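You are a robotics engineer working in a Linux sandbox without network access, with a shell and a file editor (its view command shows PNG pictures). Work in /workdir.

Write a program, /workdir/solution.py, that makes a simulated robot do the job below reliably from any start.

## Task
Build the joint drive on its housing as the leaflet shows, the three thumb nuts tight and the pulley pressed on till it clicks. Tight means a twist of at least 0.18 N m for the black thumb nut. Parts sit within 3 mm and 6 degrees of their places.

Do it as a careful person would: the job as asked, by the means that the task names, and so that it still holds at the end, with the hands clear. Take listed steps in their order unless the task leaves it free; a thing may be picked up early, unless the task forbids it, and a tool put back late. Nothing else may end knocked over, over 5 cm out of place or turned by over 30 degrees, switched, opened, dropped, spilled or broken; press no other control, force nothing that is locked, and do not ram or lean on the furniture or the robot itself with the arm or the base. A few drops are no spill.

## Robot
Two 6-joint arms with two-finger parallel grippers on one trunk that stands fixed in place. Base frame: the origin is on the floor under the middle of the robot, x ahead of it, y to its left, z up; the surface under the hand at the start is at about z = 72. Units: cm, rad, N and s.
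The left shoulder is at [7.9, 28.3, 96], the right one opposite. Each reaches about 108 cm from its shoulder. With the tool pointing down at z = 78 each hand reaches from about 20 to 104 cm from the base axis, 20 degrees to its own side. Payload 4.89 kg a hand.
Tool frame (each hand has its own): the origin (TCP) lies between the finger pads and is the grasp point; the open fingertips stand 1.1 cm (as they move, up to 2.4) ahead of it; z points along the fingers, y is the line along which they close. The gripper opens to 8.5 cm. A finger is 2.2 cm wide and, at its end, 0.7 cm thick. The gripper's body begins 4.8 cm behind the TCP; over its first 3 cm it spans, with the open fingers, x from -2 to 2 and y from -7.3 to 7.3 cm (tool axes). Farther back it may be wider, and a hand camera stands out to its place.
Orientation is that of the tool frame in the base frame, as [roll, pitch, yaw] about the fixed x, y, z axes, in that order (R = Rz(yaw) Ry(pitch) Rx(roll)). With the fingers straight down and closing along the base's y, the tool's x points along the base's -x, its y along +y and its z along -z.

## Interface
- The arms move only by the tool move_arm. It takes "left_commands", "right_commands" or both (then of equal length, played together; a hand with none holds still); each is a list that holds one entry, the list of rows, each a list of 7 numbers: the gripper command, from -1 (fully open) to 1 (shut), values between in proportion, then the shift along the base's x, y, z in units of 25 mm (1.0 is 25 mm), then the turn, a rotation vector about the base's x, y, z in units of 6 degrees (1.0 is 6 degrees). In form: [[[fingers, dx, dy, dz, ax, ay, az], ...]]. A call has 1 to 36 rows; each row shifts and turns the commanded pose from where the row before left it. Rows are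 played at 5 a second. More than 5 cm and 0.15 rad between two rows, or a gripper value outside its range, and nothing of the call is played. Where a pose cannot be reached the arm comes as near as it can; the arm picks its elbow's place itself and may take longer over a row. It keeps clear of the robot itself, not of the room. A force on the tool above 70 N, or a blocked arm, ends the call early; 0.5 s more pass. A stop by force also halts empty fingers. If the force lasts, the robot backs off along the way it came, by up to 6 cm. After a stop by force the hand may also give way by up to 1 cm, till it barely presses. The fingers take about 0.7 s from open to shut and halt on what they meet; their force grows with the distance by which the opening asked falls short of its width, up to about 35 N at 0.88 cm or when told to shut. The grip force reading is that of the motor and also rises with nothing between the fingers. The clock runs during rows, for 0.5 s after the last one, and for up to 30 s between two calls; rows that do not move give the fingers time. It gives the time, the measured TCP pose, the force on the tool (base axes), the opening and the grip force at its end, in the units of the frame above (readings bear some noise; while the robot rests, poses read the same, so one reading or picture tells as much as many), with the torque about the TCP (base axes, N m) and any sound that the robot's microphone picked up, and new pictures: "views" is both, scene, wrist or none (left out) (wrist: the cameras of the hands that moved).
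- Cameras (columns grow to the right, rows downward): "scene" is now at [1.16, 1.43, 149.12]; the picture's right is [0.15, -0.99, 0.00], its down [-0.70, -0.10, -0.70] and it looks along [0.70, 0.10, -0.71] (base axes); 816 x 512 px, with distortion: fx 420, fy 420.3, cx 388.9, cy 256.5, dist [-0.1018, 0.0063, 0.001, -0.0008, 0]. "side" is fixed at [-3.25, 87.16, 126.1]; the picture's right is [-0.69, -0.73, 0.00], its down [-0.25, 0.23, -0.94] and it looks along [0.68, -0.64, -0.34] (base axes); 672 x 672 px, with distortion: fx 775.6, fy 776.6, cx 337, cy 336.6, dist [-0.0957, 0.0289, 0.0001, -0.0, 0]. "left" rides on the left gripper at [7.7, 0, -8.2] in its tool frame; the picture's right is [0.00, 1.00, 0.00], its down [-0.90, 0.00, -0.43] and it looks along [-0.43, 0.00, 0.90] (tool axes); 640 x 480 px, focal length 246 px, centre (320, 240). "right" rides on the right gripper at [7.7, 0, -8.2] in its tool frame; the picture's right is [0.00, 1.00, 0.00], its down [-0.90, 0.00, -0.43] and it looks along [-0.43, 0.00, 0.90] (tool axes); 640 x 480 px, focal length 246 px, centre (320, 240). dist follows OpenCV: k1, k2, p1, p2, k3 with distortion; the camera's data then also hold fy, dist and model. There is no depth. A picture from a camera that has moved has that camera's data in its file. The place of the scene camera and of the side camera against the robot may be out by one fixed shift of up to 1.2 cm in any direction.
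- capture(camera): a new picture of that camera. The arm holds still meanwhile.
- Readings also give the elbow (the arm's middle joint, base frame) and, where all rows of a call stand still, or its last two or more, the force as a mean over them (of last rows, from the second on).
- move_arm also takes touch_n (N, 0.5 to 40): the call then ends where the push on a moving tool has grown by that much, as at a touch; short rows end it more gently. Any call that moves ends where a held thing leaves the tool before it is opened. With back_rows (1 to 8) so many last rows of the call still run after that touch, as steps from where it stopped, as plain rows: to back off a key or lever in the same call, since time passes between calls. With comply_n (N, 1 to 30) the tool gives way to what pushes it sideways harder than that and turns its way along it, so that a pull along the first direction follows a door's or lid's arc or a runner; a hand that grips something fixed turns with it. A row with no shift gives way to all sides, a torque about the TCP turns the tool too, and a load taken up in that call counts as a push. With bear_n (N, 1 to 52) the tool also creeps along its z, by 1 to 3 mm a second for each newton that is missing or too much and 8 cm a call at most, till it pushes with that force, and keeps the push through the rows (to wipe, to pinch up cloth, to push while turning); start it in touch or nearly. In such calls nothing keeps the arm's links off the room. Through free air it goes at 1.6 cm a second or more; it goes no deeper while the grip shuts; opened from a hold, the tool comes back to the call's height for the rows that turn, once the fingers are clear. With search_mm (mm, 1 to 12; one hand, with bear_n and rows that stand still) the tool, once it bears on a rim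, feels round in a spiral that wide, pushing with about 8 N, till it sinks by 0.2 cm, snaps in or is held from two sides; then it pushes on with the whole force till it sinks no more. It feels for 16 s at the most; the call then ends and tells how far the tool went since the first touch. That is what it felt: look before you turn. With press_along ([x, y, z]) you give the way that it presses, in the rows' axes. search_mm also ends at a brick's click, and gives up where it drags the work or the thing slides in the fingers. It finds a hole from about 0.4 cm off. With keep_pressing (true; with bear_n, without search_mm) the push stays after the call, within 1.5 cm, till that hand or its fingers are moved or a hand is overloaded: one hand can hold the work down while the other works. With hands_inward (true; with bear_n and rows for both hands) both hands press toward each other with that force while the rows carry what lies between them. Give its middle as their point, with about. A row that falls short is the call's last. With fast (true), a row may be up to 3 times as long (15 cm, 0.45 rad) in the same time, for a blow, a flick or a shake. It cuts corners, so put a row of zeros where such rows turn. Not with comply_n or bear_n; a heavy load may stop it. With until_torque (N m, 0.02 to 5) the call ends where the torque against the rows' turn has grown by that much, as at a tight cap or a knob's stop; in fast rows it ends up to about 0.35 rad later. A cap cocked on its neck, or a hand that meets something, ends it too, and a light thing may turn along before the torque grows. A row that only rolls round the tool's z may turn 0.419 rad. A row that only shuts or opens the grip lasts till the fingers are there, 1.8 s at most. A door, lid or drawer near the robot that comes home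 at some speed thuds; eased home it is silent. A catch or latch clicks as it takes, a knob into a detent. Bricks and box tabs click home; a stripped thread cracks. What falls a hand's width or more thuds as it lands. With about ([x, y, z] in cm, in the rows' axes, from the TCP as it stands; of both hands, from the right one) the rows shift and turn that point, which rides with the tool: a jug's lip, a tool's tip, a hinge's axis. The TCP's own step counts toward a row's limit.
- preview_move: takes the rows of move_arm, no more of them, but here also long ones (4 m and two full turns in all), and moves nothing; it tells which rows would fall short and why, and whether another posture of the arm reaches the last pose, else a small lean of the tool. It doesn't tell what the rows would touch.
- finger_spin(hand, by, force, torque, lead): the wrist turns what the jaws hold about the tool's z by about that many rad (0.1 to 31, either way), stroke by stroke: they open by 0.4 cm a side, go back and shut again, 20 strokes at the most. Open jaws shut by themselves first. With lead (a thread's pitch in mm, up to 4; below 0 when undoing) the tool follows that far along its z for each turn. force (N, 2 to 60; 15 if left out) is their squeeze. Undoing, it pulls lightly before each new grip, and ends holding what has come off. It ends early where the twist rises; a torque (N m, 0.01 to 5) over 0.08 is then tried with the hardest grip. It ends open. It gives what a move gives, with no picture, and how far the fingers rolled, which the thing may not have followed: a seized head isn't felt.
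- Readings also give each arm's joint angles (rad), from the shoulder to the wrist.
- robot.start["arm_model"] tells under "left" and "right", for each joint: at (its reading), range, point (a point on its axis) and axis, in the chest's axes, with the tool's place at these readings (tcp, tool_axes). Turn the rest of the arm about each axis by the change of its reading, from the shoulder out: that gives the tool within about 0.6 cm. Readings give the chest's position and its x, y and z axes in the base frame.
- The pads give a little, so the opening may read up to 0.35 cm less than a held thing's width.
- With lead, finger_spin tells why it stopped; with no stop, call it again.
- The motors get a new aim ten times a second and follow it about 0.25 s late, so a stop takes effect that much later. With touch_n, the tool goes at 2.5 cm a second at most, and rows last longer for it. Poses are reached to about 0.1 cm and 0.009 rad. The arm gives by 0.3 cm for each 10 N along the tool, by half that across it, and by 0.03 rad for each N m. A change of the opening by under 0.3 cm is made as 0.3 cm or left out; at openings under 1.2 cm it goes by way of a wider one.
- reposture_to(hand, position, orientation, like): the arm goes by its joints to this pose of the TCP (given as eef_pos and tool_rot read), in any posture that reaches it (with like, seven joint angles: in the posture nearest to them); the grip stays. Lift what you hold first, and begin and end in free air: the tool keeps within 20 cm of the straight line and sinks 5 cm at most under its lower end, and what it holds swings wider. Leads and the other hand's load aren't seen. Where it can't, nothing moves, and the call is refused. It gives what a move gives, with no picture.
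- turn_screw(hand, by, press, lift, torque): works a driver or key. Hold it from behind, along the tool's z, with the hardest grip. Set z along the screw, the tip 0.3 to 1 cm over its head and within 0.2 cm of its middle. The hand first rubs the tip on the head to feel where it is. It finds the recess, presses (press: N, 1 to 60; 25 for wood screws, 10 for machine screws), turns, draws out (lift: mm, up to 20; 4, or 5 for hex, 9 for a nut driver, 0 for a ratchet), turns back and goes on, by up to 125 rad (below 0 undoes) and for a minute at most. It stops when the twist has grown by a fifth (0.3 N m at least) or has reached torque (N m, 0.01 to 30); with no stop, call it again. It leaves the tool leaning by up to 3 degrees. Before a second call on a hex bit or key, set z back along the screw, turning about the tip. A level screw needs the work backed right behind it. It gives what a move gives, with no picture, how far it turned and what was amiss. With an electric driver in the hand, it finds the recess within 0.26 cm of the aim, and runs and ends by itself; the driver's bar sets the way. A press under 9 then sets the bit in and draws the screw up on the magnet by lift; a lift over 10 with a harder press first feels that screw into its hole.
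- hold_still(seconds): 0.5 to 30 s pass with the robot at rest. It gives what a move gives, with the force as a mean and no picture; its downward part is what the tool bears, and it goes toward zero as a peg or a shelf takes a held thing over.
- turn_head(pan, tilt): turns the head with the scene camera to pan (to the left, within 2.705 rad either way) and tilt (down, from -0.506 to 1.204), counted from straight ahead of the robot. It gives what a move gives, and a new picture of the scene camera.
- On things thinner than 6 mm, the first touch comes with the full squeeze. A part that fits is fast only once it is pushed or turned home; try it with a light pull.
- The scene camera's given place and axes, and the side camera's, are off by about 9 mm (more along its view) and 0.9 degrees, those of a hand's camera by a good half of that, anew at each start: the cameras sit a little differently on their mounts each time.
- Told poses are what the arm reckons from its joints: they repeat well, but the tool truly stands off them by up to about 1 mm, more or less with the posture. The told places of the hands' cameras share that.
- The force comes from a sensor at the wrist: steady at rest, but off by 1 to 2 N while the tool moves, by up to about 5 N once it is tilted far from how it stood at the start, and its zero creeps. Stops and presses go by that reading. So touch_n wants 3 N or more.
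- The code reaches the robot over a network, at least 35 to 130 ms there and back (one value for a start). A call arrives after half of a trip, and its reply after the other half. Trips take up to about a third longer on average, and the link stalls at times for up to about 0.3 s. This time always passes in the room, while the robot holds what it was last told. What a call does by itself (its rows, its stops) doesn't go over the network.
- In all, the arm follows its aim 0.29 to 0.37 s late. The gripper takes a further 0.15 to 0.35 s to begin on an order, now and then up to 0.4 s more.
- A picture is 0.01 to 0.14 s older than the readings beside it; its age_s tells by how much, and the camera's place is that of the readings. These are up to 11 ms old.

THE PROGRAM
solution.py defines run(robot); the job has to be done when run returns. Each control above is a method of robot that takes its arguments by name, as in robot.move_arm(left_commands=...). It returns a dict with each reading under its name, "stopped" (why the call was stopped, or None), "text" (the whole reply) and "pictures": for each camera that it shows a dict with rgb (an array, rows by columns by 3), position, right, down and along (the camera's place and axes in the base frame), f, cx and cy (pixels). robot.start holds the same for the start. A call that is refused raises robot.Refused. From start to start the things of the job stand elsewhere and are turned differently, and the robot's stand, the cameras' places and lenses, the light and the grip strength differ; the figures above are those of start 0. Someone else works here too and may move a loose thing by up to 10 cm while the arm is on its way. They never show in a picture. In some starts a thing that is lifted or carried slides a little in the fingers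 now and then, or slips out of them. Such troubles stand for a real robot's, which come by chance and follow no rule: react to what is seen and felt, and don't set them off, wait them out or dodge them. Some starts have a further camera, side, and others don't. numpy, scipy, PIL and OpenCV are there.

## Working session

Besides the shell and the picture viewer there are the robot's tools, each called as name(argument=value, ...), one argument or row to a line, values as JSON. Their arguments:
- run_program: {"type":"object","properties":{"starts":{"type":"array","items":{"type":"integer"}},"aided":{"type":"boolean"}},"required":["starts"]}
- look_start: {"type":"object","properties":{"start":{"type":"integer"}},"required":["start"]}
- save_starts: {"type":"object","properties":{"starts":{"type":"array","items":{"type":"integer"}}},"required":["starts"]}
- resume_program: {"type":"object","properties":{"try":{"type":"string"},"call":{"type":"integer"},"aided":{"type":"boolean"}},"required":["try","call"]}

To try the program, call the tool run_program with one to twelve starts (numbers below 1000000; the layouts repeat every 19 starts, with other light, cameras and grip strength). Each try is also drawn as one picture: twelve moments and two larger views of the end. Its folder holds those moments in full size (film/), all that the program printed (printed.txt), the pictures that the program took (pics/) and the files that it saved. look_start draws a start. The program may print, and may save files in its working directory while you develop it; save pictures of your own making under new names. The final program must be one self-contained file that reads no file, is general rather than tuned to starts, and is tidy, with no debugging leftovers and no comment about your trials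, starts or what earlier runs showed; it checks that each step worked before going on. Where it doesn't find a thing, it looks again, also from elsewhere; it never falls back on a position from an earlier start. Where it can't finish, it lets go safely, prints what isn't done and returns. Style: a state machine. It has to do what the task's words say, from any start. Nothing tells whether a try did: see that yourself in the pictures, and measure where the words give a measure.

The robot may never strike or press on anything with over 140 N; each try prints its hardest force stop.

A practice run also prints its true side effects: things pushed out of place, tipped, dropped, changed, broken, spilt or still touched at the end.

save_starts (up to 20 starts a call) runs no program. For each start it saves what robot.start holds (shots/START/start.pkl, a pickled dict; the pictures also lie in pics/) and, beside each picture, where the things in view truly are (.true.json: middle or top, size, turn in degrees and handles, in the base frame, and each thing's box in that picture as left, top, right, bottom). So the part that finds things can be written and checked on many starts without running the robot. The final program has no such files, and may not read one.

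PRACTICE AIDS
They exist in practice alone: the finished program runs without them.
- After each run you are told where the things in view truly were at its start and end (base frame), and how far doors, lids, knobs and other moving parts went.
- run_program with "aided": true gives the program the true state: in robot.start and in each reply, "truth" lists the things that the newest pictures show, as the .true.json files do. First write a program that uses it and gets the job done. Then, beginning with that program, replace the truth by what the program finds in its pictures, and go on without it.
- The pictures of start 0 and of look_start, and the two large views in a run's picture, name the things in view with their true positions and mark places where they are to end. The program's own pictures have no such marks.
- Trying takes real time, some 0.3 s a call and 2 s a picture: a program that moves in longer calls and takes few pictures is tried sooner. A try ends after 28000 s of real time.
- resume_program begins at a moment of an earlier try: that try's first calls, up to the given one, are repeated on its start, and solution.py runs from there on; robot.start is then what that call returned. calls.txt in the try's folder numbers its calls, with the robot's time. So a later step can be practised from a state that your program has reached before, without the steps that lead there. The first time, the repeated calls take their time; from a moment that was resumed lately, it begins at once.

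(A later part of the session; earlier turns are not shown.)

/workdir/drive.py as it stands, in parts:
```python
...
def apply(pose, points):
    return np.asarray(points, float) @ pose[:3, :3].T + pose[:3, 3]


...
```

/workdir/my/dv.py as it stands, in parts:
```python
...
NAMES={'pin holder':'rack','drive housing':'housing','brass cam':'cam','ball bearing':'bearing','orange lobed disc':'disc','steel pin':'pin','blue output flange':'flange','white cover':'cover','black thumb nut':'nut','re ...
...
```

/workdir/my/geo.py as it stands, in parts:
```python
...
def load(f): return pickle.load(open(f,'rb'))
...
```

```bash
cd /workdir; sed -n '670,840p' runs/020_start11/log.txt | cut -c1-190 | sed 's/stopped in row/ROW/; s/(left hand)//; s/(right hand)//'
```

```text
  #360 t716.9 l n7 {'until_torque': 0.1} [72.39, 21.89, 83.36] yaw 5.3 F [-2.0, 3.4, 1.6] T 0.05 w 2.4 
== release (after call 360) nut
  #361 t718.6 l n1  [72.39, 21.9, 83.36] yaw 5.0 F [0.1, -0.4, -0.8] T 0.02 w 3.21 
  #362 t720.3 l n5  [72.35, 21.78, 87.83] yaw 5.1 F [0.5, 0.2, -1.4] T 0.02 w 3.21 
    0363_release_nut.vw tool-eef [-0.01 -0.    0.04] aim-eef [0.06 0.05 0.1 ]
    > housing 0 72.02 16.22 71.96 y-4.3 0.95
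    > sits nut [0] -0.01 -0.02 0.00 y0.2 0.95
PRINT nut mounted
== choose (after call 363) nut
== tighten (after call 363) nut
  #364 t723.8 l n12  [51.93, 44.93, 99.82] yaw 0.2 F [0.4, 0.3, -0.9] T 0.02 w 3.21 
  #365 t729.1 r n21  [66.93, 13.74, 88.15] yaw 108.0 F [-0.5, -0.4, 0.0] T 0.01 w 3.83 
    0366_tighten_nut.vw tool-eef [ 0.02 -0.01 -0.  ] aim-eef [-0.04  0.01  0.  ]
    > housing 0 72.07 16.25 72.04 y-4.2 0.83
    > tighten nut [0] 0.00 0.01 -0.02 y-0.1 0.97
  #367 t730.7 r n4  [66.93, 13.71, 85.71] yaw 88.4 F [-0.2, 0.1, -0.1] T 0.02 w 3.83 
  #368 t732.2 r n4 {'touch_n': 6} [66.98, 13.73, 83.78] yaw 88.5 F [-0.4, 0.0, 0.3] T 0.01 w 3.83 
  #369 t733.7 r n1  [66.93, 13.72, 83.76] yaw 88.5 F [-3.1, -0.1, 0.1] T 0.01 w 2.4 
  #370 t737.8 l n15  [69.58, 32.42, 89.59] yaw -74.6 F [-0.9, 0.5, 0.0] T 0.09 w 0.0 
  #371 t739.9 l n7  [72.11, 22.77, 86.05] yaw -74.6 F [-0.7, 0.5, 1.1] T 0.07 w 0.0 
  #372 t742.2 l n11 {'touch_n': 4} [72.19, 22.81, 84.87] yaw -75.1 F [-0.4, 0.1, 1.2] T 0.06 w 0.0 ROW 9 : TOUCH
    > hold [0] 72.19 22.81 84.87 y104.9 0.19
  #373 t743.7 l n4 {'bear_n': 18, 'press_along': [0, 0, -1], 'keep_pressing': True} [72.19, 22.83, 84.85] yaw -75.3 F [-3.5, -1.1, 17.9] T 0.07 w 0.0 
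  #374 t746.4 r n7 {'until_torque': 0.1} [66.91, 13.74, 83.72] yaw -52.6 F [2.5, 1.3, 0.6] T 0.04 w 2.4 
  #375 t747.7 r n1  [66.88, 13.73, 83.75] yaw -52.7 F [-0.2, 0.2, 0.0] T 0.0 w 3.43 
  #376 t750.0 r n8  [66.93, 13.72, 83.7] yaw 127.6 F [0.0, -0.1, -0.1] T -0.01 w 3.43 
  #377 t751.5 r n1  [66.94, 13.76, 83.73] yaw 127.6 F [1.5, 1.9, -0.1] T -0.01 w 2.4 
  #378 t754.3 r n9 {'until_torque': 0.1} [66.96, 13.75, 83.69] yaw -20.5 F [2.1, 1.5, 0.1] T -0.08 w 2.4 ROW 9 : the torque grew by the amount asked; the commanded pos
  #379 t755.6 r n1  [66.92, 13.73, 83.72] yaw -19.6 F [0.0, 0.4, 0.1] T 0.01 w 3.43 
  #380 t757.5 r n6  [66.95, 13.71, 83.72] yaw 115.5 F [-0.5, 0.0, -0.3] T 0.02 w 3.43 
  #381 t758.8 r n1  [66.98, 13.7, 83.67] yaw 115.5 F [0.5, 0.0, -0.3] T 0.01 w 2.4 
  #382 t765.6 r n35 {'until_torque': 0.4} [66.93, 13.73, 83.69] yaw 84.7 F [-1.1, 0.1, -0.2] T -0.26 w 2.4 ROW 20 : the torque grew by the amount asked; the commanded 
  #383 t766.7 r n1  [66.89, 13.72, 83.72] yaw 85.3 F [-0.4, 0.0, -0.5] T 0.0 w 3.43 
  #384 t767.8 r n2  [66.9, 13.7, 83.71] yaw 130.3 F [-0.5, 0.0, -0.5] T 0.01 w 3.43 
  #385 t769.3 r n1  [66.93, 13.78, 83.79] yaw 130.2 F [-0.4, 0.1, 2.3] T 0.0 w 2.4 
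  #386 t770.1 r n9 {'until_torque': 0.1} [66.94, 13.76, 83.79] yaw 129.1 F [0.9, 0.5, -0.1] T -0.38 w 2.4 ROW 2 : the torque grew by the amount asked; the commanded po
  #387 t771.4 r n1  [66.91, 13.75, 83.82] yaw 129.8 F [-0.5, -0.1, -0.4] T 0.01 w 3.43 
  #388 t772.7 r n1  [66.96, 13.74, 83.76] yaw 129.7 F [3.3, 1.5, -0.5] T -0.02 w 2.4 
  #389 t774.0 r n35 {'until_torque': 0.4} [66.92, 13.78, 83.76] yaw 126.6 F [1.4, 0.8, 0.2] T -0.18 w 2.4 ROW 4 : the torque grew by the amount asked; the commanded po
  #390 t775.3 r n1  [66.89, 13.77, 83.79] yaw 127.1 F [-0.4, -0.3, -0.2] T 0.0 w 3.43 
  #391 t776.6 r n1  [66.94, 13.76, 83.72] yaw 127.1 F [2.2, -0.1, -0.1] T -0.01 w 2.4 
  #392 t777.4 r n9 {'until_torque': 0.1} [66.94, 13.75, 83.72] yaw 126.0 F [1.9, 1.1, -0.3] T -0.42 w 2.4 ROW 2 : the torque grew by the amount asked; the commanded po
  #393 t778.9 r n1  [66.9, 13.74, 83.75] yaw 126.7 F [-0.2, 0.5, 0.1] T 0.0 w 3.43 
  #394 t780.4 r n1  [66.93, 13.76, 83.69] yaw 126.6 F [2.0, 2.0, 0.2] T -0.01 w 2.4 
  #395 t781.7 r n35 {'until_torque': 0.4} [66.9, 13.8, 83.69] yaw 123.5 F [0.4, 1.0, -0.2] T -0.18 w 2.4 ROW 4 : the torque grew by the amount asked; the commanded pos
  #396 t783.0 r n1  [66.85, 13.78, 83.72] yaw 124.1 F [-0.3, -0.1, -0.2] T 0.01 w 3.43 
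  #397 t784.5 r n1  [66.9, 13.77, 83.66] yaw 124.1 F [1.2, 0.3, 0.1] T 0.04 w 2.4 
  #398 t785.3 r n8 {'until_torque': 0.1} [66.88, 13.76, 83.66] yaw 122.5 F [1.0, 0.5, 0.2] T -0.43 w 2.4 ROW 2 : the torque grew by the amount asked; the commanded pos
  #399 t786.6 r n1  [66.85, 13.75, 83.69] yaw 123.7 F [-0.5, 0.3, -0.1] T 0.0 w 3.43 
  #400 t788.1 r n1  [66.89, 13.74, 83.63] yaw 123.6 F [0.3, -1.1, 0.0] T -0.03 w 2.43 
  #401 t789.5 r n35 {'until_torque': 0.4} [66.79, 13.81, 83.64] yaw 119.2 F [-0.5, 0.1, -0.2] T -0.16 w 2.4 ROW 4 : the torque grew by the amount asked; the commanded 
  #402 t790.9 r n1  [66.83, 13.82, 83.63] yaw 119.8 F [-0.1, 0.3, -0.1] T 0.0 w 3.43 
  #403 t792.2 r n1  [66.78, 13.81, 83.65] yaw 119.8 F [-1.0, 0.4, 0.1] T 0.03 w 2.4 
  #404 t793.0 r n8 {'until_torque': 0.1} [66.78, 13.79, 83.65] yaw 119.0 F [-0.2, 0.0, -0.4] T -0.31 w 2.4 ROW 2 : the torque grew by the amount asked; the commanded p
  #405 t794.5 r n1  [66.75, 13.78, 83.68] yaw 119.6 F [-0.7, 0.0, 0.0] T 0.01 w 3.43 
  #406 t795.8 r n1  [66.79, 13.77, 83.62] yaw 119.6 F [1.0, 0.0, -0.1] T 0.01 w 2.4 
  #407 t797.0 r n35 {'until_torque': 0.4} [66.76, 13.79, 83.62] yaw 117.9 F [1.0, 1.6, 0.1] T -0.22 w 2.4 ROW 3 : the torque grew by the amount asked; the commanded po
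  #408 t798.5 r n1  [66.73, 13.8, 83.64] yaw 118.0 F [-0.3, 0.5, 0.0] T 0.0 w 3.43 
  #409 t800.0 r n1  [66.76, 13.79, 83.58] yaw 118.0 F [1.9, 0.7, 0.0] T 0.03 w 2.4 
  #410 t800.8 r n8 {'until_torque': 0.1} [66.75, 13.77, 83.58] yaw 116.7 F [-1.9, -1.3, 0.3] T -0.17 w 2.4 ROW 2 : the torque grew by the amount asked; the commanded p
  #411 t802.1 r n1  [66.77, 13.77, 83.56] yaw 117.7 F [-0.6, 0.2, -0.7] T 0.0 w 3.43 
  #412 t803.5 r n1  [66.76, 13.77, 83.63] yaw 117.7 F [-0.4, -0.1, 2.8] T 0.02 w 2.4 
  #413 t804.7 r n35 {'until_torque': 0.4} [66.73, 13.78, 83.62] yaw 115.8 F [1.7, 1.1, -0.2] T -0.19 w 2.4 ROW 3 : the torque grew by the amount asked; the commanded p
  #414 t806.0 r n1  [66.71, 13.79, 83.68] yaw 116.4 F [-0.4, -0.1, -0.8] T 0.02 w 3.43 
  #415 t807.3 r n1  [66.73, 13.77, 83.61] yaw 116.4 F [0.4, -0.3, -0.5] T 0.03 w 2.4 
  #416 t808.1 r n8 {'until_torque': 0.1} [66.67, 13.76, 83.6] yaw 115.4 F [-1.0, 0.0, -0.1] T -0.31 w 2.4 ROW 2 : the torque grew by the amount asked; the commanded po
  #417 t809.6 r n1  [66.74, 13.76, 83.62] yaw 116.1 F [-0.4, 0.2, -0.3] T -0.01 w 3.43 
  #418 t811.1 r n1  [66.68, 13.74, 83.55] yaw 116.1 F [0.2, 1.0, 0.0] T -0.01 w 2.4 
  #419 t812.2 r n35 {'until_torque': 0.4} [66.66, 13.73, 83.55] yaw 114.4 F [-0.5, 0.6, 0.1] T -0.24 w 2.4 ROW 3 : the torque grew by the amount asked; the commanded p
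  #420 t813.5 r n1  [66.7, 13.73, 83.54] yaw 115.0 F [0.0, -0.1, -0.3] T 0.0 w 3.43 
  #421 t815.0 r n1  [66.67, 13.72, 83.58] yaw 115.0 F [-1.0, -0.8, 1.0] T 0.04 w 2.4 
  #422 t815.8 r n8 {'until_torque': 0.1} [66.66, 13.71, 83.58] yaw 114.2 F [-2.5, 0.4, -0.3] T -0.32 w 2.4 ROW 2 : the torque grew by the amount asked; the commanded p
  #423 t817.1 r n1  [66.64, 13.7, 83.6] yaw 114.8 F [-0.3, 0.1, -0.1] T -0.01 w 3.43 
  #424 t818.6 r n1  [66.69, 13.69, 83.57] yaw 114.8 F [-1.4, -0.3, 0.2] T 0.01 w 2.4 
  #425 t819.7 r n35 {'until_torque': 0.4} [66.66, 13.7, 83.57] yaw 113.2 F [0.4, 1.0, -0.1] T -0.2 w 2.4 ROW 3 : the torque grew by the amount asked; the commanded pos
  #426 t821.0 r n1  [66.63, 13.68, 83.58] yaw 113.7 F [-0.1, 0.7, -0.3] T 0.0 w 3.43 
  #427 t822.5 r n1  [66.67, 13.69, 83.53] yaw 113.7 F [0.9, -0.4, 0.2] T 0.0 w 2.4 
  #428 t823.3 r n8 {'until_torque': 0.1} [66.63, 13.67, 83.54] yaw 112.8 F [-0.1, 0.1, -0.4] T -0.36 w 2.4 ROW 2 : the torque grew by the amount asked; the commanded p
  #429 t824.6 r n1  [66.66, 13.68, 83.51] yaw 113.4 F [-0.5, 0.4, -0.1] T 0.02 w 3.43 
  #430 t826.1 r n1  [66.64, 13.67, 83.55] yaw 113.4 F [1.1, 1.5, -0.2] T 0.02 w 2.4 
  #431 t827.2 r n35 {'until_torque': 0.4} [66.64, 13.62, 83.55] yaw 111.5 F [0.3, 0.6, 0.0] T -0.24 w 2.4 ROW 3 : the torque grew by the amount asked; the commanded po
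  #432 t828.5 r n1  [66.68, 13.62, 83.53] yaw 112.1 F [-0.5, 0.2, -0.1] T 0.0 w 3.4 
  #433 t829.8 r n1  [66.65, 13.61, 83.56] yaw 112.1 F [-1.9, -0.2, 1.4] T 0.01 w 2.4 
  #434 t830.6 r n8 {'until_torque': 0.1} [66.58, 13.63, 83.57] yaw 111.3 F [-1.6, 0.4, -0.1] T -0.29 w 2.4 ROW 2 : the torque grew by the amount asked; the commanded p
  #435 t831.9 r n1  [66.63, 13.6, 83.57] yaw 111.9 F [-0.6, 0.0, -0.4] T 0.01 w 3.4 
  #436 t833.4 r n1  [66.58, 13.61, 83.58] yaw 111.9 F [-2.4, -0.5, 0.4] T -0.01 w 2.4 
  #437 t834.6 r n35 {'until_torque': 0.4} [66.58, 13.57, 83.58] yaw 109.7 F [0.5, 0.5, -0.1] T -0.17 w 2.43 ROW 3 : the torque grew by the amount asked; the commanded 
  #438 t835.9 r n1  [66.61, 13.57, 83.55] yaw 109.8 F [-0.3, 0.1, -0.2] T 0.01 w 3.4 
  #439 t837.2 r n1  [66.57, 13.56, 83.59] yaw 109.7 F [-1.4, -0.1, 0.8] T 0.0 w 2.43 
  #440 t838.0 r n8 {'until_torque': 0.1} [66.56, 13.43, 83.61] yaw 108.6 F [-0.6, -2.7, -0.3] T -0.11 w 2.4 ROW 2 : the torque grew by the amount asked; the commanded 
  #441 t839.3 r n1  [66.64, 13.53, 83.62] yaw 109.6 F [-0.6, 0.4, -0.1] T 0.0 w 3.43 
  #442 t840.8 r n1  [66.52, 13.53, 83.59] yaw 109.7 F [-3.1, -0.6, 0.3] T 0.03 w 2.4 
  #443 t842.2 r n35 {'until_torque': 0.4} [66.47, 13.5, 83.59] yaw 106.9 F [-2.1, -0.3, -0.1] T -0.09 w 2.43 ROW 3 : the torque grew by the amount asked; the commanded
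  #444 t843.5 r n1  [66.54, 13.51, 83.62] yaw 107.0 F [-0.3, 0.1, 0.0] T 0.0 w 3.43 
  #445 t845.0 r n1  [66.48, 13.49, 83.56] yaw 107.0 F [-0.7, 0.2, 0.1] T 0.01 w 2.43 
  #446 t845.8 r n8 {'until_torque': 0.1} [66.49, 13.37, 83.56] yaw 106.5 F [0.3, -2.5, 0.1] T -0.12 w 2.43 ROW 2 : the torque grew by the amount asked; the commanded p
  #447 t847.1 r n1  [66.45, 13.48, 83.56] yaw 107.1 F [-0.2, 0.0, -0.2] T 0.01 w 3.43 
  #448 t848.4 r n1  [66.47, 13.48, 83.51] yaw 107.1 F [-0.3, 0.3, 0.2] T 0.01 w 2.43 
  #449 t849.7 r n35 {'until_torque': 0.4} [66.4, 13.45, 83.51] yaw 104.1 F [-2.2, -0.7, 0.1] T -0.07 w 2.43 ROW 3 : the torque grew by the amount asked; the commanded 
  #450 t850.8 r n1  [66.47, 13.43, 83.51] yaw 104.1 F [-0.3, 0.3, 0.2] T 0.01 w 3.43 
  #451 t852.3 r n1  [66.41, 13.42, 83.54] yaw 104.1 F [-1.5, 0.1, -0.1] T 0.04 w 2.43 
  #452 t853.1 r n8 {'until_torque': 0.1} [66.42, 13.12, 83.58] yaw 103.2 F [-1.6, -7.5, 0.6] T -0.25 w 2.32 ROW 2 : the torque grew by the amount asked; the commanded 
  #453 t854.9 r n1  [66.42, 13.12, 83.54] yaw 103.6 F [-0.4, 0.7, 0.3] T 0.01 w 3.4 
  #454 t856.4 r n1  [66.38, 13.06, 83.6] yaw 103.2 F [0.5, -1.9, 0.7] T -0.21 w 2.27 
  #455 t861.6 r n35 {'until_torque': 0.4} [65.87, 12.94, 83.65] yaw 85.6 F [-4.4, -5.2, -0.2] T 0.03 w 1.92 ROW 12 : the torque grew by the amount asked; the commanded
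  #456 t863.8 r n1  [65.84, 12.91, 83.62] yaw 85.6 F [-0.1, 0.1, 0.4] T 0.0 w 3.4 
  #457 t864.9 r n2  [66.16, 13.02, 83.75] yaw 130.7 F [3.6, -1.7, -1.1] T -0.08 w 3.43 
  #458 t866.4 r n1  [66.02, 13.06, 83.75] yaw 130.5 F [-0.2, 0.1, -0.4] T 0.01 w 0.0 
  #459 t869.0 r n9 {'until_torque': 0.1} [65.99, 13.07, 83.67] yaw -52.8 F [-0.3, 0.2, 0.0] T 0.02 w 0.0 
  #460 t870.9 r n1  [65.95, 13.06, 83.69] yaw -52.9 F [-0.2, 0.6, 0.2] T 0.01 w 3.4 
  #461 t873.3 r n8  [65.94, 13.08, 83.67] yaw 127.3 F [-0.3, 0.2, -0.3] T 0.02 w 3.4 
  #462 t874.8 r n1  [65.96, 13.07, 83.66] yaw 127.3 F [-0.6, 0.0, -0.2] T 0.02 w 0.0 
  #463 t877.3 r n9 {'until_torque': 0.1} [65.99, 13.01, 83.6] yaw -52.9 F [-0.2, 0.4, -0.2] T 0.02 w 0.0 
  #464 t878.8 r n1  [65.96, 13.1, 83.55] yaw -52.8 F [-0.4, 0.4, 0.4] T 0.02 w 3.4 
  #465 t881.1 r n8  [65.94, 13.04, 83.62] yaw 127.3 F [-0.1, -0.2, -0.3] T 0.0 w 3.4 
  #466 t882.6 r n1  [66.0, 13.03, 83.66] yaw 127.3 F [-0.4, -0.1, -0.6] T -0.01 w 0.0 
  #467 t885.1 r n9 {'until_torque': 0.1} [65.99, 13.07, 83.53] yaw -52.8 F [-0.2, 0.1, 0.4] T 0.01 w 0.0 
  #468 t886.8 r n1  [65.96, 13.05, 83.57] yaw -52.7 F [-0.1, 0.2, 0.3] T 0.01 w 3.4 
  #469 t889.2 r n8  [65.98, 13.08, 83.52] yaw 127.1 F [-0.4, 0.0, -0.2] T 0.01 w 3.4 
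  #470 t890.5 r n1  [65.95, 13.06, 83.56] yaw 127.1 F [-0.3, 0.2, 0.0] T 0.02 w 0.0 
  #471 t893.0 r n9 {'until_torque': 0.1} [65.98, 13.06, 83.42] yaw -52.8 F [-0.5, 0.1, 0.0] T 0.01 w 0.0 
  #472 t894.5 r n1  [66.0, 13.04, 83.4] yaw -52.8 F [-0.3, 0.0, -0.3] T 0.0 w 3.4 
  #473 t896.8 r n8  [65.93, 13.07, 83.37] yaw 127.5 F [-0.8, 0.3, 0.2] T 0.02 w 3.4 
  #474 t898.3 r n1  [66.01, 13.06, 83.43] yaw 127.0 F [-0.7, 0.2, 0.1] T 0.01 w 0.0 
  #475 t900.9 r n9 {'until_torque': 0.1} [65.96, 13.04, 83.36] yaw -52.8 F [-0.4, 0.4, 0.0] T 0.01 w 0.0 
  #476 t902.2 r n1  [65.96, 13.07, 83.31] yaw -52.8 F [-0.4, 0.6, 0.1] T 0.02 w 3.4 
  #477 t904.5 r n8  [65.96, 13.09, 83.3] yaw 127.1 F [-0.1, 0.2, -0.1] T 0.01 w 3.4 
  #478 t906.0 r n1  [66.01, 13.09, 83.33] yaw 127.1 F [-0.3, 0.0, 0.0] T 0.01 w 0.0 
  #479 t908.5 r n9 {'until_torque': 0.1} [66.0, 13.08, 83.25] yaw -52.8 F [-0.4, 0.5, -0.2] T 0.0 w 0.0 
  #480 t909.8 r n1  [65.95, 13.08, 83.28] yaw -52.8 F [-0.5, 0.2, -0.2] T -0.01 w 3.4 
  #481 t912.1 r n8  [65.99, 13.08, 83.23] yaw 127.3 F [-0.4, 0.1, 0.1] T 0.0 w 3.4 
  #482 t913.6 r n1  [65.95, 13.07, 83.27] yaw 127.3 F [-0.4, 0.2, -0.4] T 0.0 w 0.0 
  #483 t915.1 r n1  [65.97, 13.06, 83.25] yaw 127.3 F [-0.4, 0.1, -0.3] T -0.01 w 3.59 
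  #484 t917.2 l n7  [69.65, 32.45, 89.11] yaw -75.0 F [0.1, 0.4, -0.1] T -0.01 w 0.0 
  #485 t920.9 l n15  [52.01, 45.01, 100.0] yaw -0.0 F [1.1, -0.1, -1.1] T 0.01 w 0.0 
  #486 t922.4 r n4  [66.02, 13.08, 87.75] yaw 127.3 F [-0.1, 0.3, -0.4] T 0.0 w 3.59 
PRINT setback: the nut didn't get tight
== tighten (after call 486) nut
  #487 t924.6 r n6  [67.01, 13.78, 88.12] yaw 107.9 F [-1.1, 0.3, -0.5] T 0.0 w 3.89 
    0488_tighten_nut.vw tool-eef [-0.    0.03 -0.03] aim-eef [-0.06 -0.01  0.09]
    > housing 0 71.65 16.42 72.04 y-10.6 0.19
    > housing 2 70.49 17.35 72.02 y-5.4 0.24
    > housing 12 70.49 17.35 72.02 y-5.2 0.24
    > tighten nut [0] -0.15 -0.23 -0.03 y21.3 0.26
PRINT setback: the nut wasn't seen on its stud
== survey (after call 488) nut
  #489 t929.5 r n17  [68.12, -26.93, 94.93] yaw 0.0 F [-0.3, 0.1, 0.0] T 0.01 w 8.53 
    0490_survey_nut.vw tool-eef [ 0.03  0.   -0.06] aim-eef [-0.1  -0.06  0.09]
  #491 t932.3 r n10  [68.08, -4.98, 94.98] yaw 0.1 F [-0.3, 0.1, 0.0] T 0.01 w 8.53 
    0492_survey_nut.vw tool-eef [ 0.05 -0.   -0.02] aim-eef [-0.06 -0.02  0.05]
  #493 t934.5 r n9  [87.48, -5.01, 95.08] yaw 0.1 F [0.2, -0.1, -0.4] T 0.0 w 8.53 right hand out of reach, approached as far as the arm can: row 7 (row 7: joint 3 at its end (1 is at the sh
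  #494 t935.4 r n2  [87.45, -5.03, 94.92] yaw -0.0 F [-0.3, -0.2, 0.0] T 0.01 w 8.53 right hand out of reach, approached as far as the arm can: row 1 (row 1: joint 3 at its end (1 is at the 
    0495_survey_nut.vw tool-eef [ 0.02  0.02 -0.06] aim-eef [0. 0. 0.]
  #496 t938.2 r n10  [88.07, -27.05, 95.02] yaw -0.0 F [-0.5, -0.1, -0.2] T 0.01 w 8.53 
    0497_survey_nut.vw tool-eef [ 0.   -0.01 -0.02] aim-eef [-0.06  0.04  0.02]
  #498 t942.0 r n15  [52.0, -45.0, 100.01] yaw -0.0 F [-0.2, 0.1, 0.2] T 0.0 w 8.53 
  #499 t944.7 l n10  [68.04, 27.0, 95.09] yaw -0.0 F [-0.2, 0.7, -0.2] T 0.02 w 8.48 
    0500_survey_nut.vw tool-eef [-0.02  0.02  0.04] aim-eef [-0.03  0.   -0.04]
  #501 t947.4 l n10  [68.05, 5.04, 94.99] yaw 0.0 F [0.5, 0.1, -0.6] T 0.02 w 8.48 
    0502_survey_nut.vw tool-eef [0.01 0.01 0.04] aim-eef [-0.04 -0.03  0.04]
  #503 t949.8 l n9  [87.45, 5.19, 95.02] yaw -0.0 F [0.2, -0.1, -0.9] T 0.03 w 8.48 left hand out of reach, approached as far as the arm can: row 7 (row 7: joint 3 at its end (1 is at the sh
  #504 t950.7 l n2  [87.46, 5.07, 95.02] yaw -0.0 F [0.6, 0.1, -0.8] T 0.03 w 8.48 left hand out of reach, approached as far as the arm can: row 1 (row 1: joint 3 at its end (1 is at the sho
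    0505_survey_nut.vw tool-eef [-0.03  0.01  0.02] aim-eef [0. 0. 0.]
  #506 t953.5 l n10  [88.05, 27.02, 95.03] yaw -0.0 F [-0.1, -1.0, -1.1] T 0.0 w 8.48 
    0507_survey_nut.vw tool-eef [ 0.   -0.02  0.03] aim-eef [-0.04 -0.02  0.01]
== recognise (after call 507) nut
    > housing 0 71.90 16.19 72.00 y-6.7 0.29
    > housing 2 72.35 15.75 71.99 y-3.4 0.08
    > housing 12 68.45 14.91 72.06 y-5.8 0.15
    > pulley [ 69.6 -13.2] 69.75 -13.28 72.04 y0.0 0.91
== choose (after call 507) nut
```

```bash
cd /workdir; find runs/020_start13 -name '*.vw' | awk -F/ '{n=substr($3,1,index($3,"_")-1)+0; if(n>420) print}' | xargs rm -f; find runs/020_start13 -name 'state_*.pkl' | awk -F/ '{split($3,a,"_"); if(a[2]+0>420) print}' | xargs rm -f; ls runs/020_start13/pics 2>/dev/null | wc -l; du -sh runs/020_start13; grep -m12 "insert nut\|search nut" runs/020_start13/log.txt; grep "> insert" runs/020_start1[13]/log.txt | head -32 | awk '{print $4,$NF}' | tr '\n' ';'
cat > my/h1.py <<'E'
from dv import *
for run in sys.argv[1:]:
  for f in sorted(glob.glob(f'runs/{run}/*_pick_*.vw')+glob.glob(f'runs/{run}/*_align_*.vw'))[:44]:
    d=load(f); name=f.split('_')[-1][:-3]
    T=d['truth']
    c=[t for t in T if NAMES.get(t.get('name','').rstrip(' 0123456789'))==name] if T else []
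    if not c: print(f,'none', T and T[0]); continue
    P=[apply(inv(d['pose']),t.get('middle') or t.get('top')) for t in c]; k=np.argmin([np.linalg.norm(p-[0,0,2]) for p in P])
    print(f[5:],P[k].round(2),{a:b for a,b in c[k].items() if a in('size','turn','tilt')})
E
python3 my/h1.py 020_start11 | cut -c1-200
```

```text
6250
1.2G	runs/020_start13
    > insert nut [0] 4.94 -2.85 8.90 y-167.1 0.05
    > insert nut [0] -4.94 -2.85 8.90 y154.3 0.08
cam 1.01;cam 0.01;bearing 0.92;pin -0.07;pin -0.05;pin 0.10;pin 0.08;pin 0.09;pin 0.02;pin 0.10;disc 0.02;flange -0.01;cover -0.00;nut 0.09;nut 0.15;nut 0.11;nut 0.14;nut 0.12;cam 0.86;cam 0.04;bearing 0.00;pin 0.07;pin 0.04;pin 0.07;pin -0.01;pin 0.59;pin 0.03;pin 0.02;disc 0.04;flange -0.01;cover -0.03;nut 0.05;Traceback (most recent call last):
  File "/workdir/my/h1.py", line 8, in <module>
    P=[apply(inv(d['pose']),t.get('middle') or t.get('top')) for t in c]; k=np.argmin([np.linalg.norm(p-[0,0,2]) for p in P])
       ~~~~~^^^^^^^^^^^^^^^^^^^^^^^^^^^^^^^^^^^^^^^^^^^^^^^^
  File "/workdir/drive.py", line 42, in apply
    return np.asarray(points, float) @ pose[:3, :3].T + pose[:3, 3]
           ~~~~~~~~~~~~~~~~~~~~~~~~~~^~~~~~~~~~~~~~~~
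ValueError: matmul: Input operand 0 does not have enough dimensions (has 0, gufunc core with signature (n?,k),(k,m?)->(n?,m?) requires 1)
```

```bash
cd /workdir; rm -rf runs/020_start13/pics/0[5-9]* runs/020_start13/pics/[1-9]* 2>/dev/null; grep -n -B14 -A12 "insert bearing" runs/020_start11/log.txt | cut -c1-170 | sed 's/stopped in row/ROW/; s/(left hand)//; s/(right hand)//'; grep -m1 -B14 -A10 "insert pin.* 0.59" runs/020_start13/log.txt | cut -c1-170; python3 -c "
import pickle,glob
d=pickle.load(open(glob.glob('runs/020_start11/0227*')[0],'rb')); print([t for t in d['truth']][:3] if isinstance(d['truth'],list) else str(d['truth'])[:900])" | cut -c1-1200
```

```text
99-  #53 t100.6 l n10  [83.56, 0.75, 76.56] yaw -29.8 F [0.1, 0.4, 0.6] T 0.01 w 5.0 
100-  #54 t102.3 l n5 {'touch_n': 6} [83.62, 0.78, 74.61] yaw -29.8 F [0.0, 0.2, -0.2] T 0.02 w 5.0 
101-  #55 t104.2 l n1  [83.62, 0.78, 74.61] yaw -29.8 F [-0.4, 0.0, 0.1] T 0.02 w 3.16 
102-    0056_pick_bearing.vw tool-eef [-0.01 -0.02  0.04] aim-eef [-0.04  0.05 -0.04]
103-    > held bearing [0.1  0.   2.53] 0.13 -0.00 2.53 y150.2 1.00
104-== carry (after call 56) bearing
105-  #57 t106.8 l n9  [71.96, 15.91, 84.64] yaw -26.0 F [0.4, -0.3, -0.6] T 0.01 w 3.16 
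106-== align (after call 57) bearing
107-    0058_align_bearing.vw tool-eef [-0.02 -0.01 -0.01] aim-eef [-0.04  0.02 -0.03]
108-    > held bearing [ 0.13 -0.    2.53] 0.13 -0.00 2.54 y-179.8 1.00
109-    > housing 0 71.51 16.02 72.05 y-0.3 0.94
110-== insert (after call 58) bearing
111-  #59 t108.2 l n3  [71.94, 15.92, 82.07] yaw -26.0 F [0.4, 0.5, -0.3] T 0.02 w 3.16 
112-  #60 t110.5 l n12 {'touch_n': 5} [71.99, 15.91, 81.0] yaw -26.0 F [0.3, 0.2, 0.1] T 0.02 w 3.16 ROW 8 : TOUCH
113:    > insert bearing [0] 0.30 0.00 5.50 y-25.7 0.92
114-  #61 t111.4 l n1  [72.01, 15.91, 81.44] yaw -26.0 F [-0.1, 0.3, -0.5] T 0.02 w 3.16 
115-  #62 t112.5 l n2  [72.01, 15.91, 81.44] yaw -26.0 F [0.2, 0.2, -0.5] T 0.02 w 3.16 
116-  #63 t114.1 l n9 {'touch_n': 5} [72.0, 15.93, 80.94] yaw -26.0 F [-0.2, -0.2, -0.6] T 0.01 w 3.16 ROW 5 : TOUCH
117-  #64 t131.8 l n3 {'bear_n': 10, 'search_mm': 3} [72.18, 16.11, 79.83] yaw -26.7 F [4.5, 2.0, 6.9] T 0.07 w 3.13 the left tool went since the first touch: [0.22, 0.13
118-    > search bearing [0] 0.30 0.00 5.50 y-25.7 -0.25
119-== release (after call 64) bearing
120-  #65 t133.5 l n1  [72.19, 16.12, 79.83] yaw -26.7 F [-0.1, -0.3, -0.5] T 0.01 w 3.92 
121-  #66 t135.2 l n5  [71.84, 16.0, 83.99] yaw -26.7 F [0.4, -0.5, -0.9] T 0.0 w 3.92 
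122-    0067_release_bearing.vw tool-eef [0.01 0.04 0.06] aim-eef [0. 0. 0.]
123-    > housing 0 71.83 16.26 71.99 y-1.0 0.94
124-    > sits bearing [0] -0.06 -0.06 0.00 y0.0 1.00
125-PRINT bearing mounted
  #120 t214.6 l n6  [62.64, 19.93, 78.07] yaw -15.1 F [-0.2, 0.2, 0.4] T 0.01 w 2.75 
  #121 t216.3 l n5 {'touch_n': 6} [62.64, 19.95, 75.84] yaw -15.1 F [-0.3, 0.0, 0.5] T 0.02 w 2.75 
  #122 t217.5 l n1  [62.65, 19.96, 75.85] yaw -15.1 F [-0.1, 0.0, 0.9] T 0.02 w 0.99 
    0123_pick_pin.vw tool-eef [ 0.   -0.02  0.03] aim-eef [-0.02 -0.02 -0.01]
    > held pin [0.01 0.   3.78] 0.04 -0.02 3.78 y164.9 1.00
== carry (after call 123) pin
  #124 t220.5 l n10  [76.81, 3.61, 85.96] yaw -5.5 F [-0.9, 0.3, -0.6] T 0.01 w 0.99 
== align (after call 124) pin
    0125_align_pin.vw tool-eef [ 0.03 -0.02  0.04] aim-eef [-0.05  0.03 -0.02]
    > held pin [ 0.04 -0.02  3.78] 0.04 -0.02 3.78 y179.9 1.00
    > housing 0 77.08 7.55 72.04 y-95.4 0.91
== insert (after call 125) pin
  #126 t222.1 l n4  [76.76, 3.53, 82.52] yaw -5.5 F [-0.3, -0.1, 0.2] T 0.02 w 0.99 
  #127 t224.5 l n12 {'touch_n': 5} [76.78, 3.6, 81.11] yaw -5.5 F [-0.2, 0.7, -0.5] T 0.0 w 0.99 stopped in row 10 (left hand): TOUCH
    > insert pin [0] 4.00 0.00 4.70 y90.0 0.59
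  #128 t225.4 l n1  [76.81, 3.6, 81.52] yaw -5.5 F [0.2, 0.1, -1.1] T -0.01 w 0.99 
  #129 t226.4 l n2  [76.81, 3.61, 81.51] yaw -5.5 F [0.0, -0.1, -0.9] T 0.0 w 0.99 
  #130 t228.6 l n7 {'touch_n': 5} [76.79, 3.62, 80.54] yaw -5.5 F [0.0, 0.2, 0.5] T 0.03 w 0.99 stopped in row 7 (left hand): TOUCH
  #131 t245.8 l n3 {'bear_n': 10, 'search_mm': 3} [76.51, 3.67, 80.35] yaw -4.8 F [2.5, 0.4, 8.4] T 0.0 w 0.95 the left tool went since the first touch: [-0.29, 0.07, -0.
    > search pin [0] 4.00 0.00 4.70 y90.0 -0.17
== release (after call 131) pin
  #132 t248.1 l n1  [76.51, 3.68, 80.36] yaw -4.8 F [-0.1, 0.5, 0.0] T 0.01 w 1.77 
  #133 t249.7 l n5  [76.33, 3.71, 84.38] yaw -5.3 F [-0.2, -0.2, -0.4] T 0.01 w 1.8 
    0134_release_pin.vw tool-eef [ 0.04 -0.01  0.05] aim-eef [0. 0. 0.]
    > housing 0 77.42 7.55 72.02 y-104.3 0.92
[{'name': 'drive housing', 'centre': [71.9, 17.0, 76.6], 'size': [11.7, 11.7, 9.2], 'yaw': -1.0, 'tilt': 0, 'foot_top_z': [72.0, 81.2]}, {'name': 'brass cam', 'centre': [72.1, 16.2, 78.0], 'size': [2.0, 2.0, 1.0], 'yaw': -1.0, 'tilt': 0, 'foot_top_z': [77.5, 78.5]}, {'name': 'ball bearing', 'centre': [72.2, 16.2, 78.0], 'size': [3.2, 3.2, 1.0], 'yaw': -104.0, 'tilt': 0, 'foot_top_z': [77.5, 78.5]}]
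```

```bash
cd /workdir; cat > my/h1.py <<'E'
from dv import *
for run in sys.argv[1:]:
  for f in sorted(glob.glob(f'runs/{run}/*_pick_*.vw')+glob.glob(f'runs/{run}/*_align_*.vw'))[:60]:
    d=load(f); name=f.split('_')[-1][:-3]
    T=d['truth']
    c=[t for t in T if NAMES.get(t.get('name','').rstrip(' 0123456789'))==name] if T else []
    if not c: continue
    P=[apply(inv(d['pose']),t['centre']) for t in c]; k=np.argmin([np.linalg.norm(p-[0,0,2]) for p in P])
    print(f.split('/')[-1][:-3],P[k].round(2),c[k]['tilt'],end='\n' if 'align' in f else '  ')
E
python3 my/h1.py 020_start11 | cut -c1-200; ls runs | tr '\n' ' '
```

```text
0040_pick_cam [0.11 0.   2.11] 0  0042_align_cam [ 0.1  -0.02  2.05] 0
0056_pick_bearing [ 0.11 -0.04  2.11] 0  0058_align_bearing [0.09 0.05 2.14] 0
0092_pick_pin [ 0.09 -0.04  2.62] 1  0094_align_pin [ 0.07 -0.06  2.6 ] 0
0105_pick_pin [0.11 0.   2.64] 1  0107_align_pin [ 0.   -0.03  2.66] 0
0119_pick_pin [ 0.04 -0.01  2.63] 1  0121_align_pin [-0.01 -0.05  2.63] 1
0132_pick_pin [-0.    0.03  2.61] 0  0134_align_pin [-0.06 -0.    2.6 ] 0
0145_pick_pin [0.49 0.03 2.6 ] 0  0147_align_pin [ 0.49 -0.05  2.63] 0
0158_pick_pin [0.4  0.02 2.61] 1  0160_align_pin [0.43 0.05 2.63] 1
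0171_pick_pin [-0.34 -0.02  2.64] 0  0173_align_pin [-0.32 -0.05  2.61] 1
0184_pick_disc [-0.02  0.03  2.49] 0  0186_align_disc [0.02 0.02 2.54] 0
0198_pick_flange [ 0.   -0.02  1.73] 0  0200_align_flange [0.   0.01 1.71] 0
0212_pick_cover [-1.44  0.35  2.08] 0  0214_align_cover [-1.45  0.37  2.12] 0
0225_pick_nut [ 0.01 -0.06  2.28] 0  0227_align_nut [ 0.01 -0.01  2.11] 0
0237_pick_nut [0.04 0.06 2.26] 0  0239_align_nut [-0.02 -0.    2.29] 0
0275_pick_nut [-0.05 -0.02  2.26] 0  0277_align_nut [0.03 0.02 2.28] 0
0286_align_nut [ 0.01 -0.01  2.19] 1
0322_pick_nut [ 0.03 -0.02  2.24] 0  0324_align_nut [-0.   -0.05  2.25] 0
0333_align_nut [0.06 0.02 2.29] 0
002_start0 003_start0 004_start0 005_start10 005_start16 005_start3 005_start8 006_start16 007_start16 008_start16 009_start16 010_start16 011_start16 012_start16 013_start16 014_start16 015_start16 016_start16 017_start16 018_start16 019_start19 019_start20 019_start23 019_start25 019_start27 019_start30 019_start34 019_start36 020_start11 020_start13 
```

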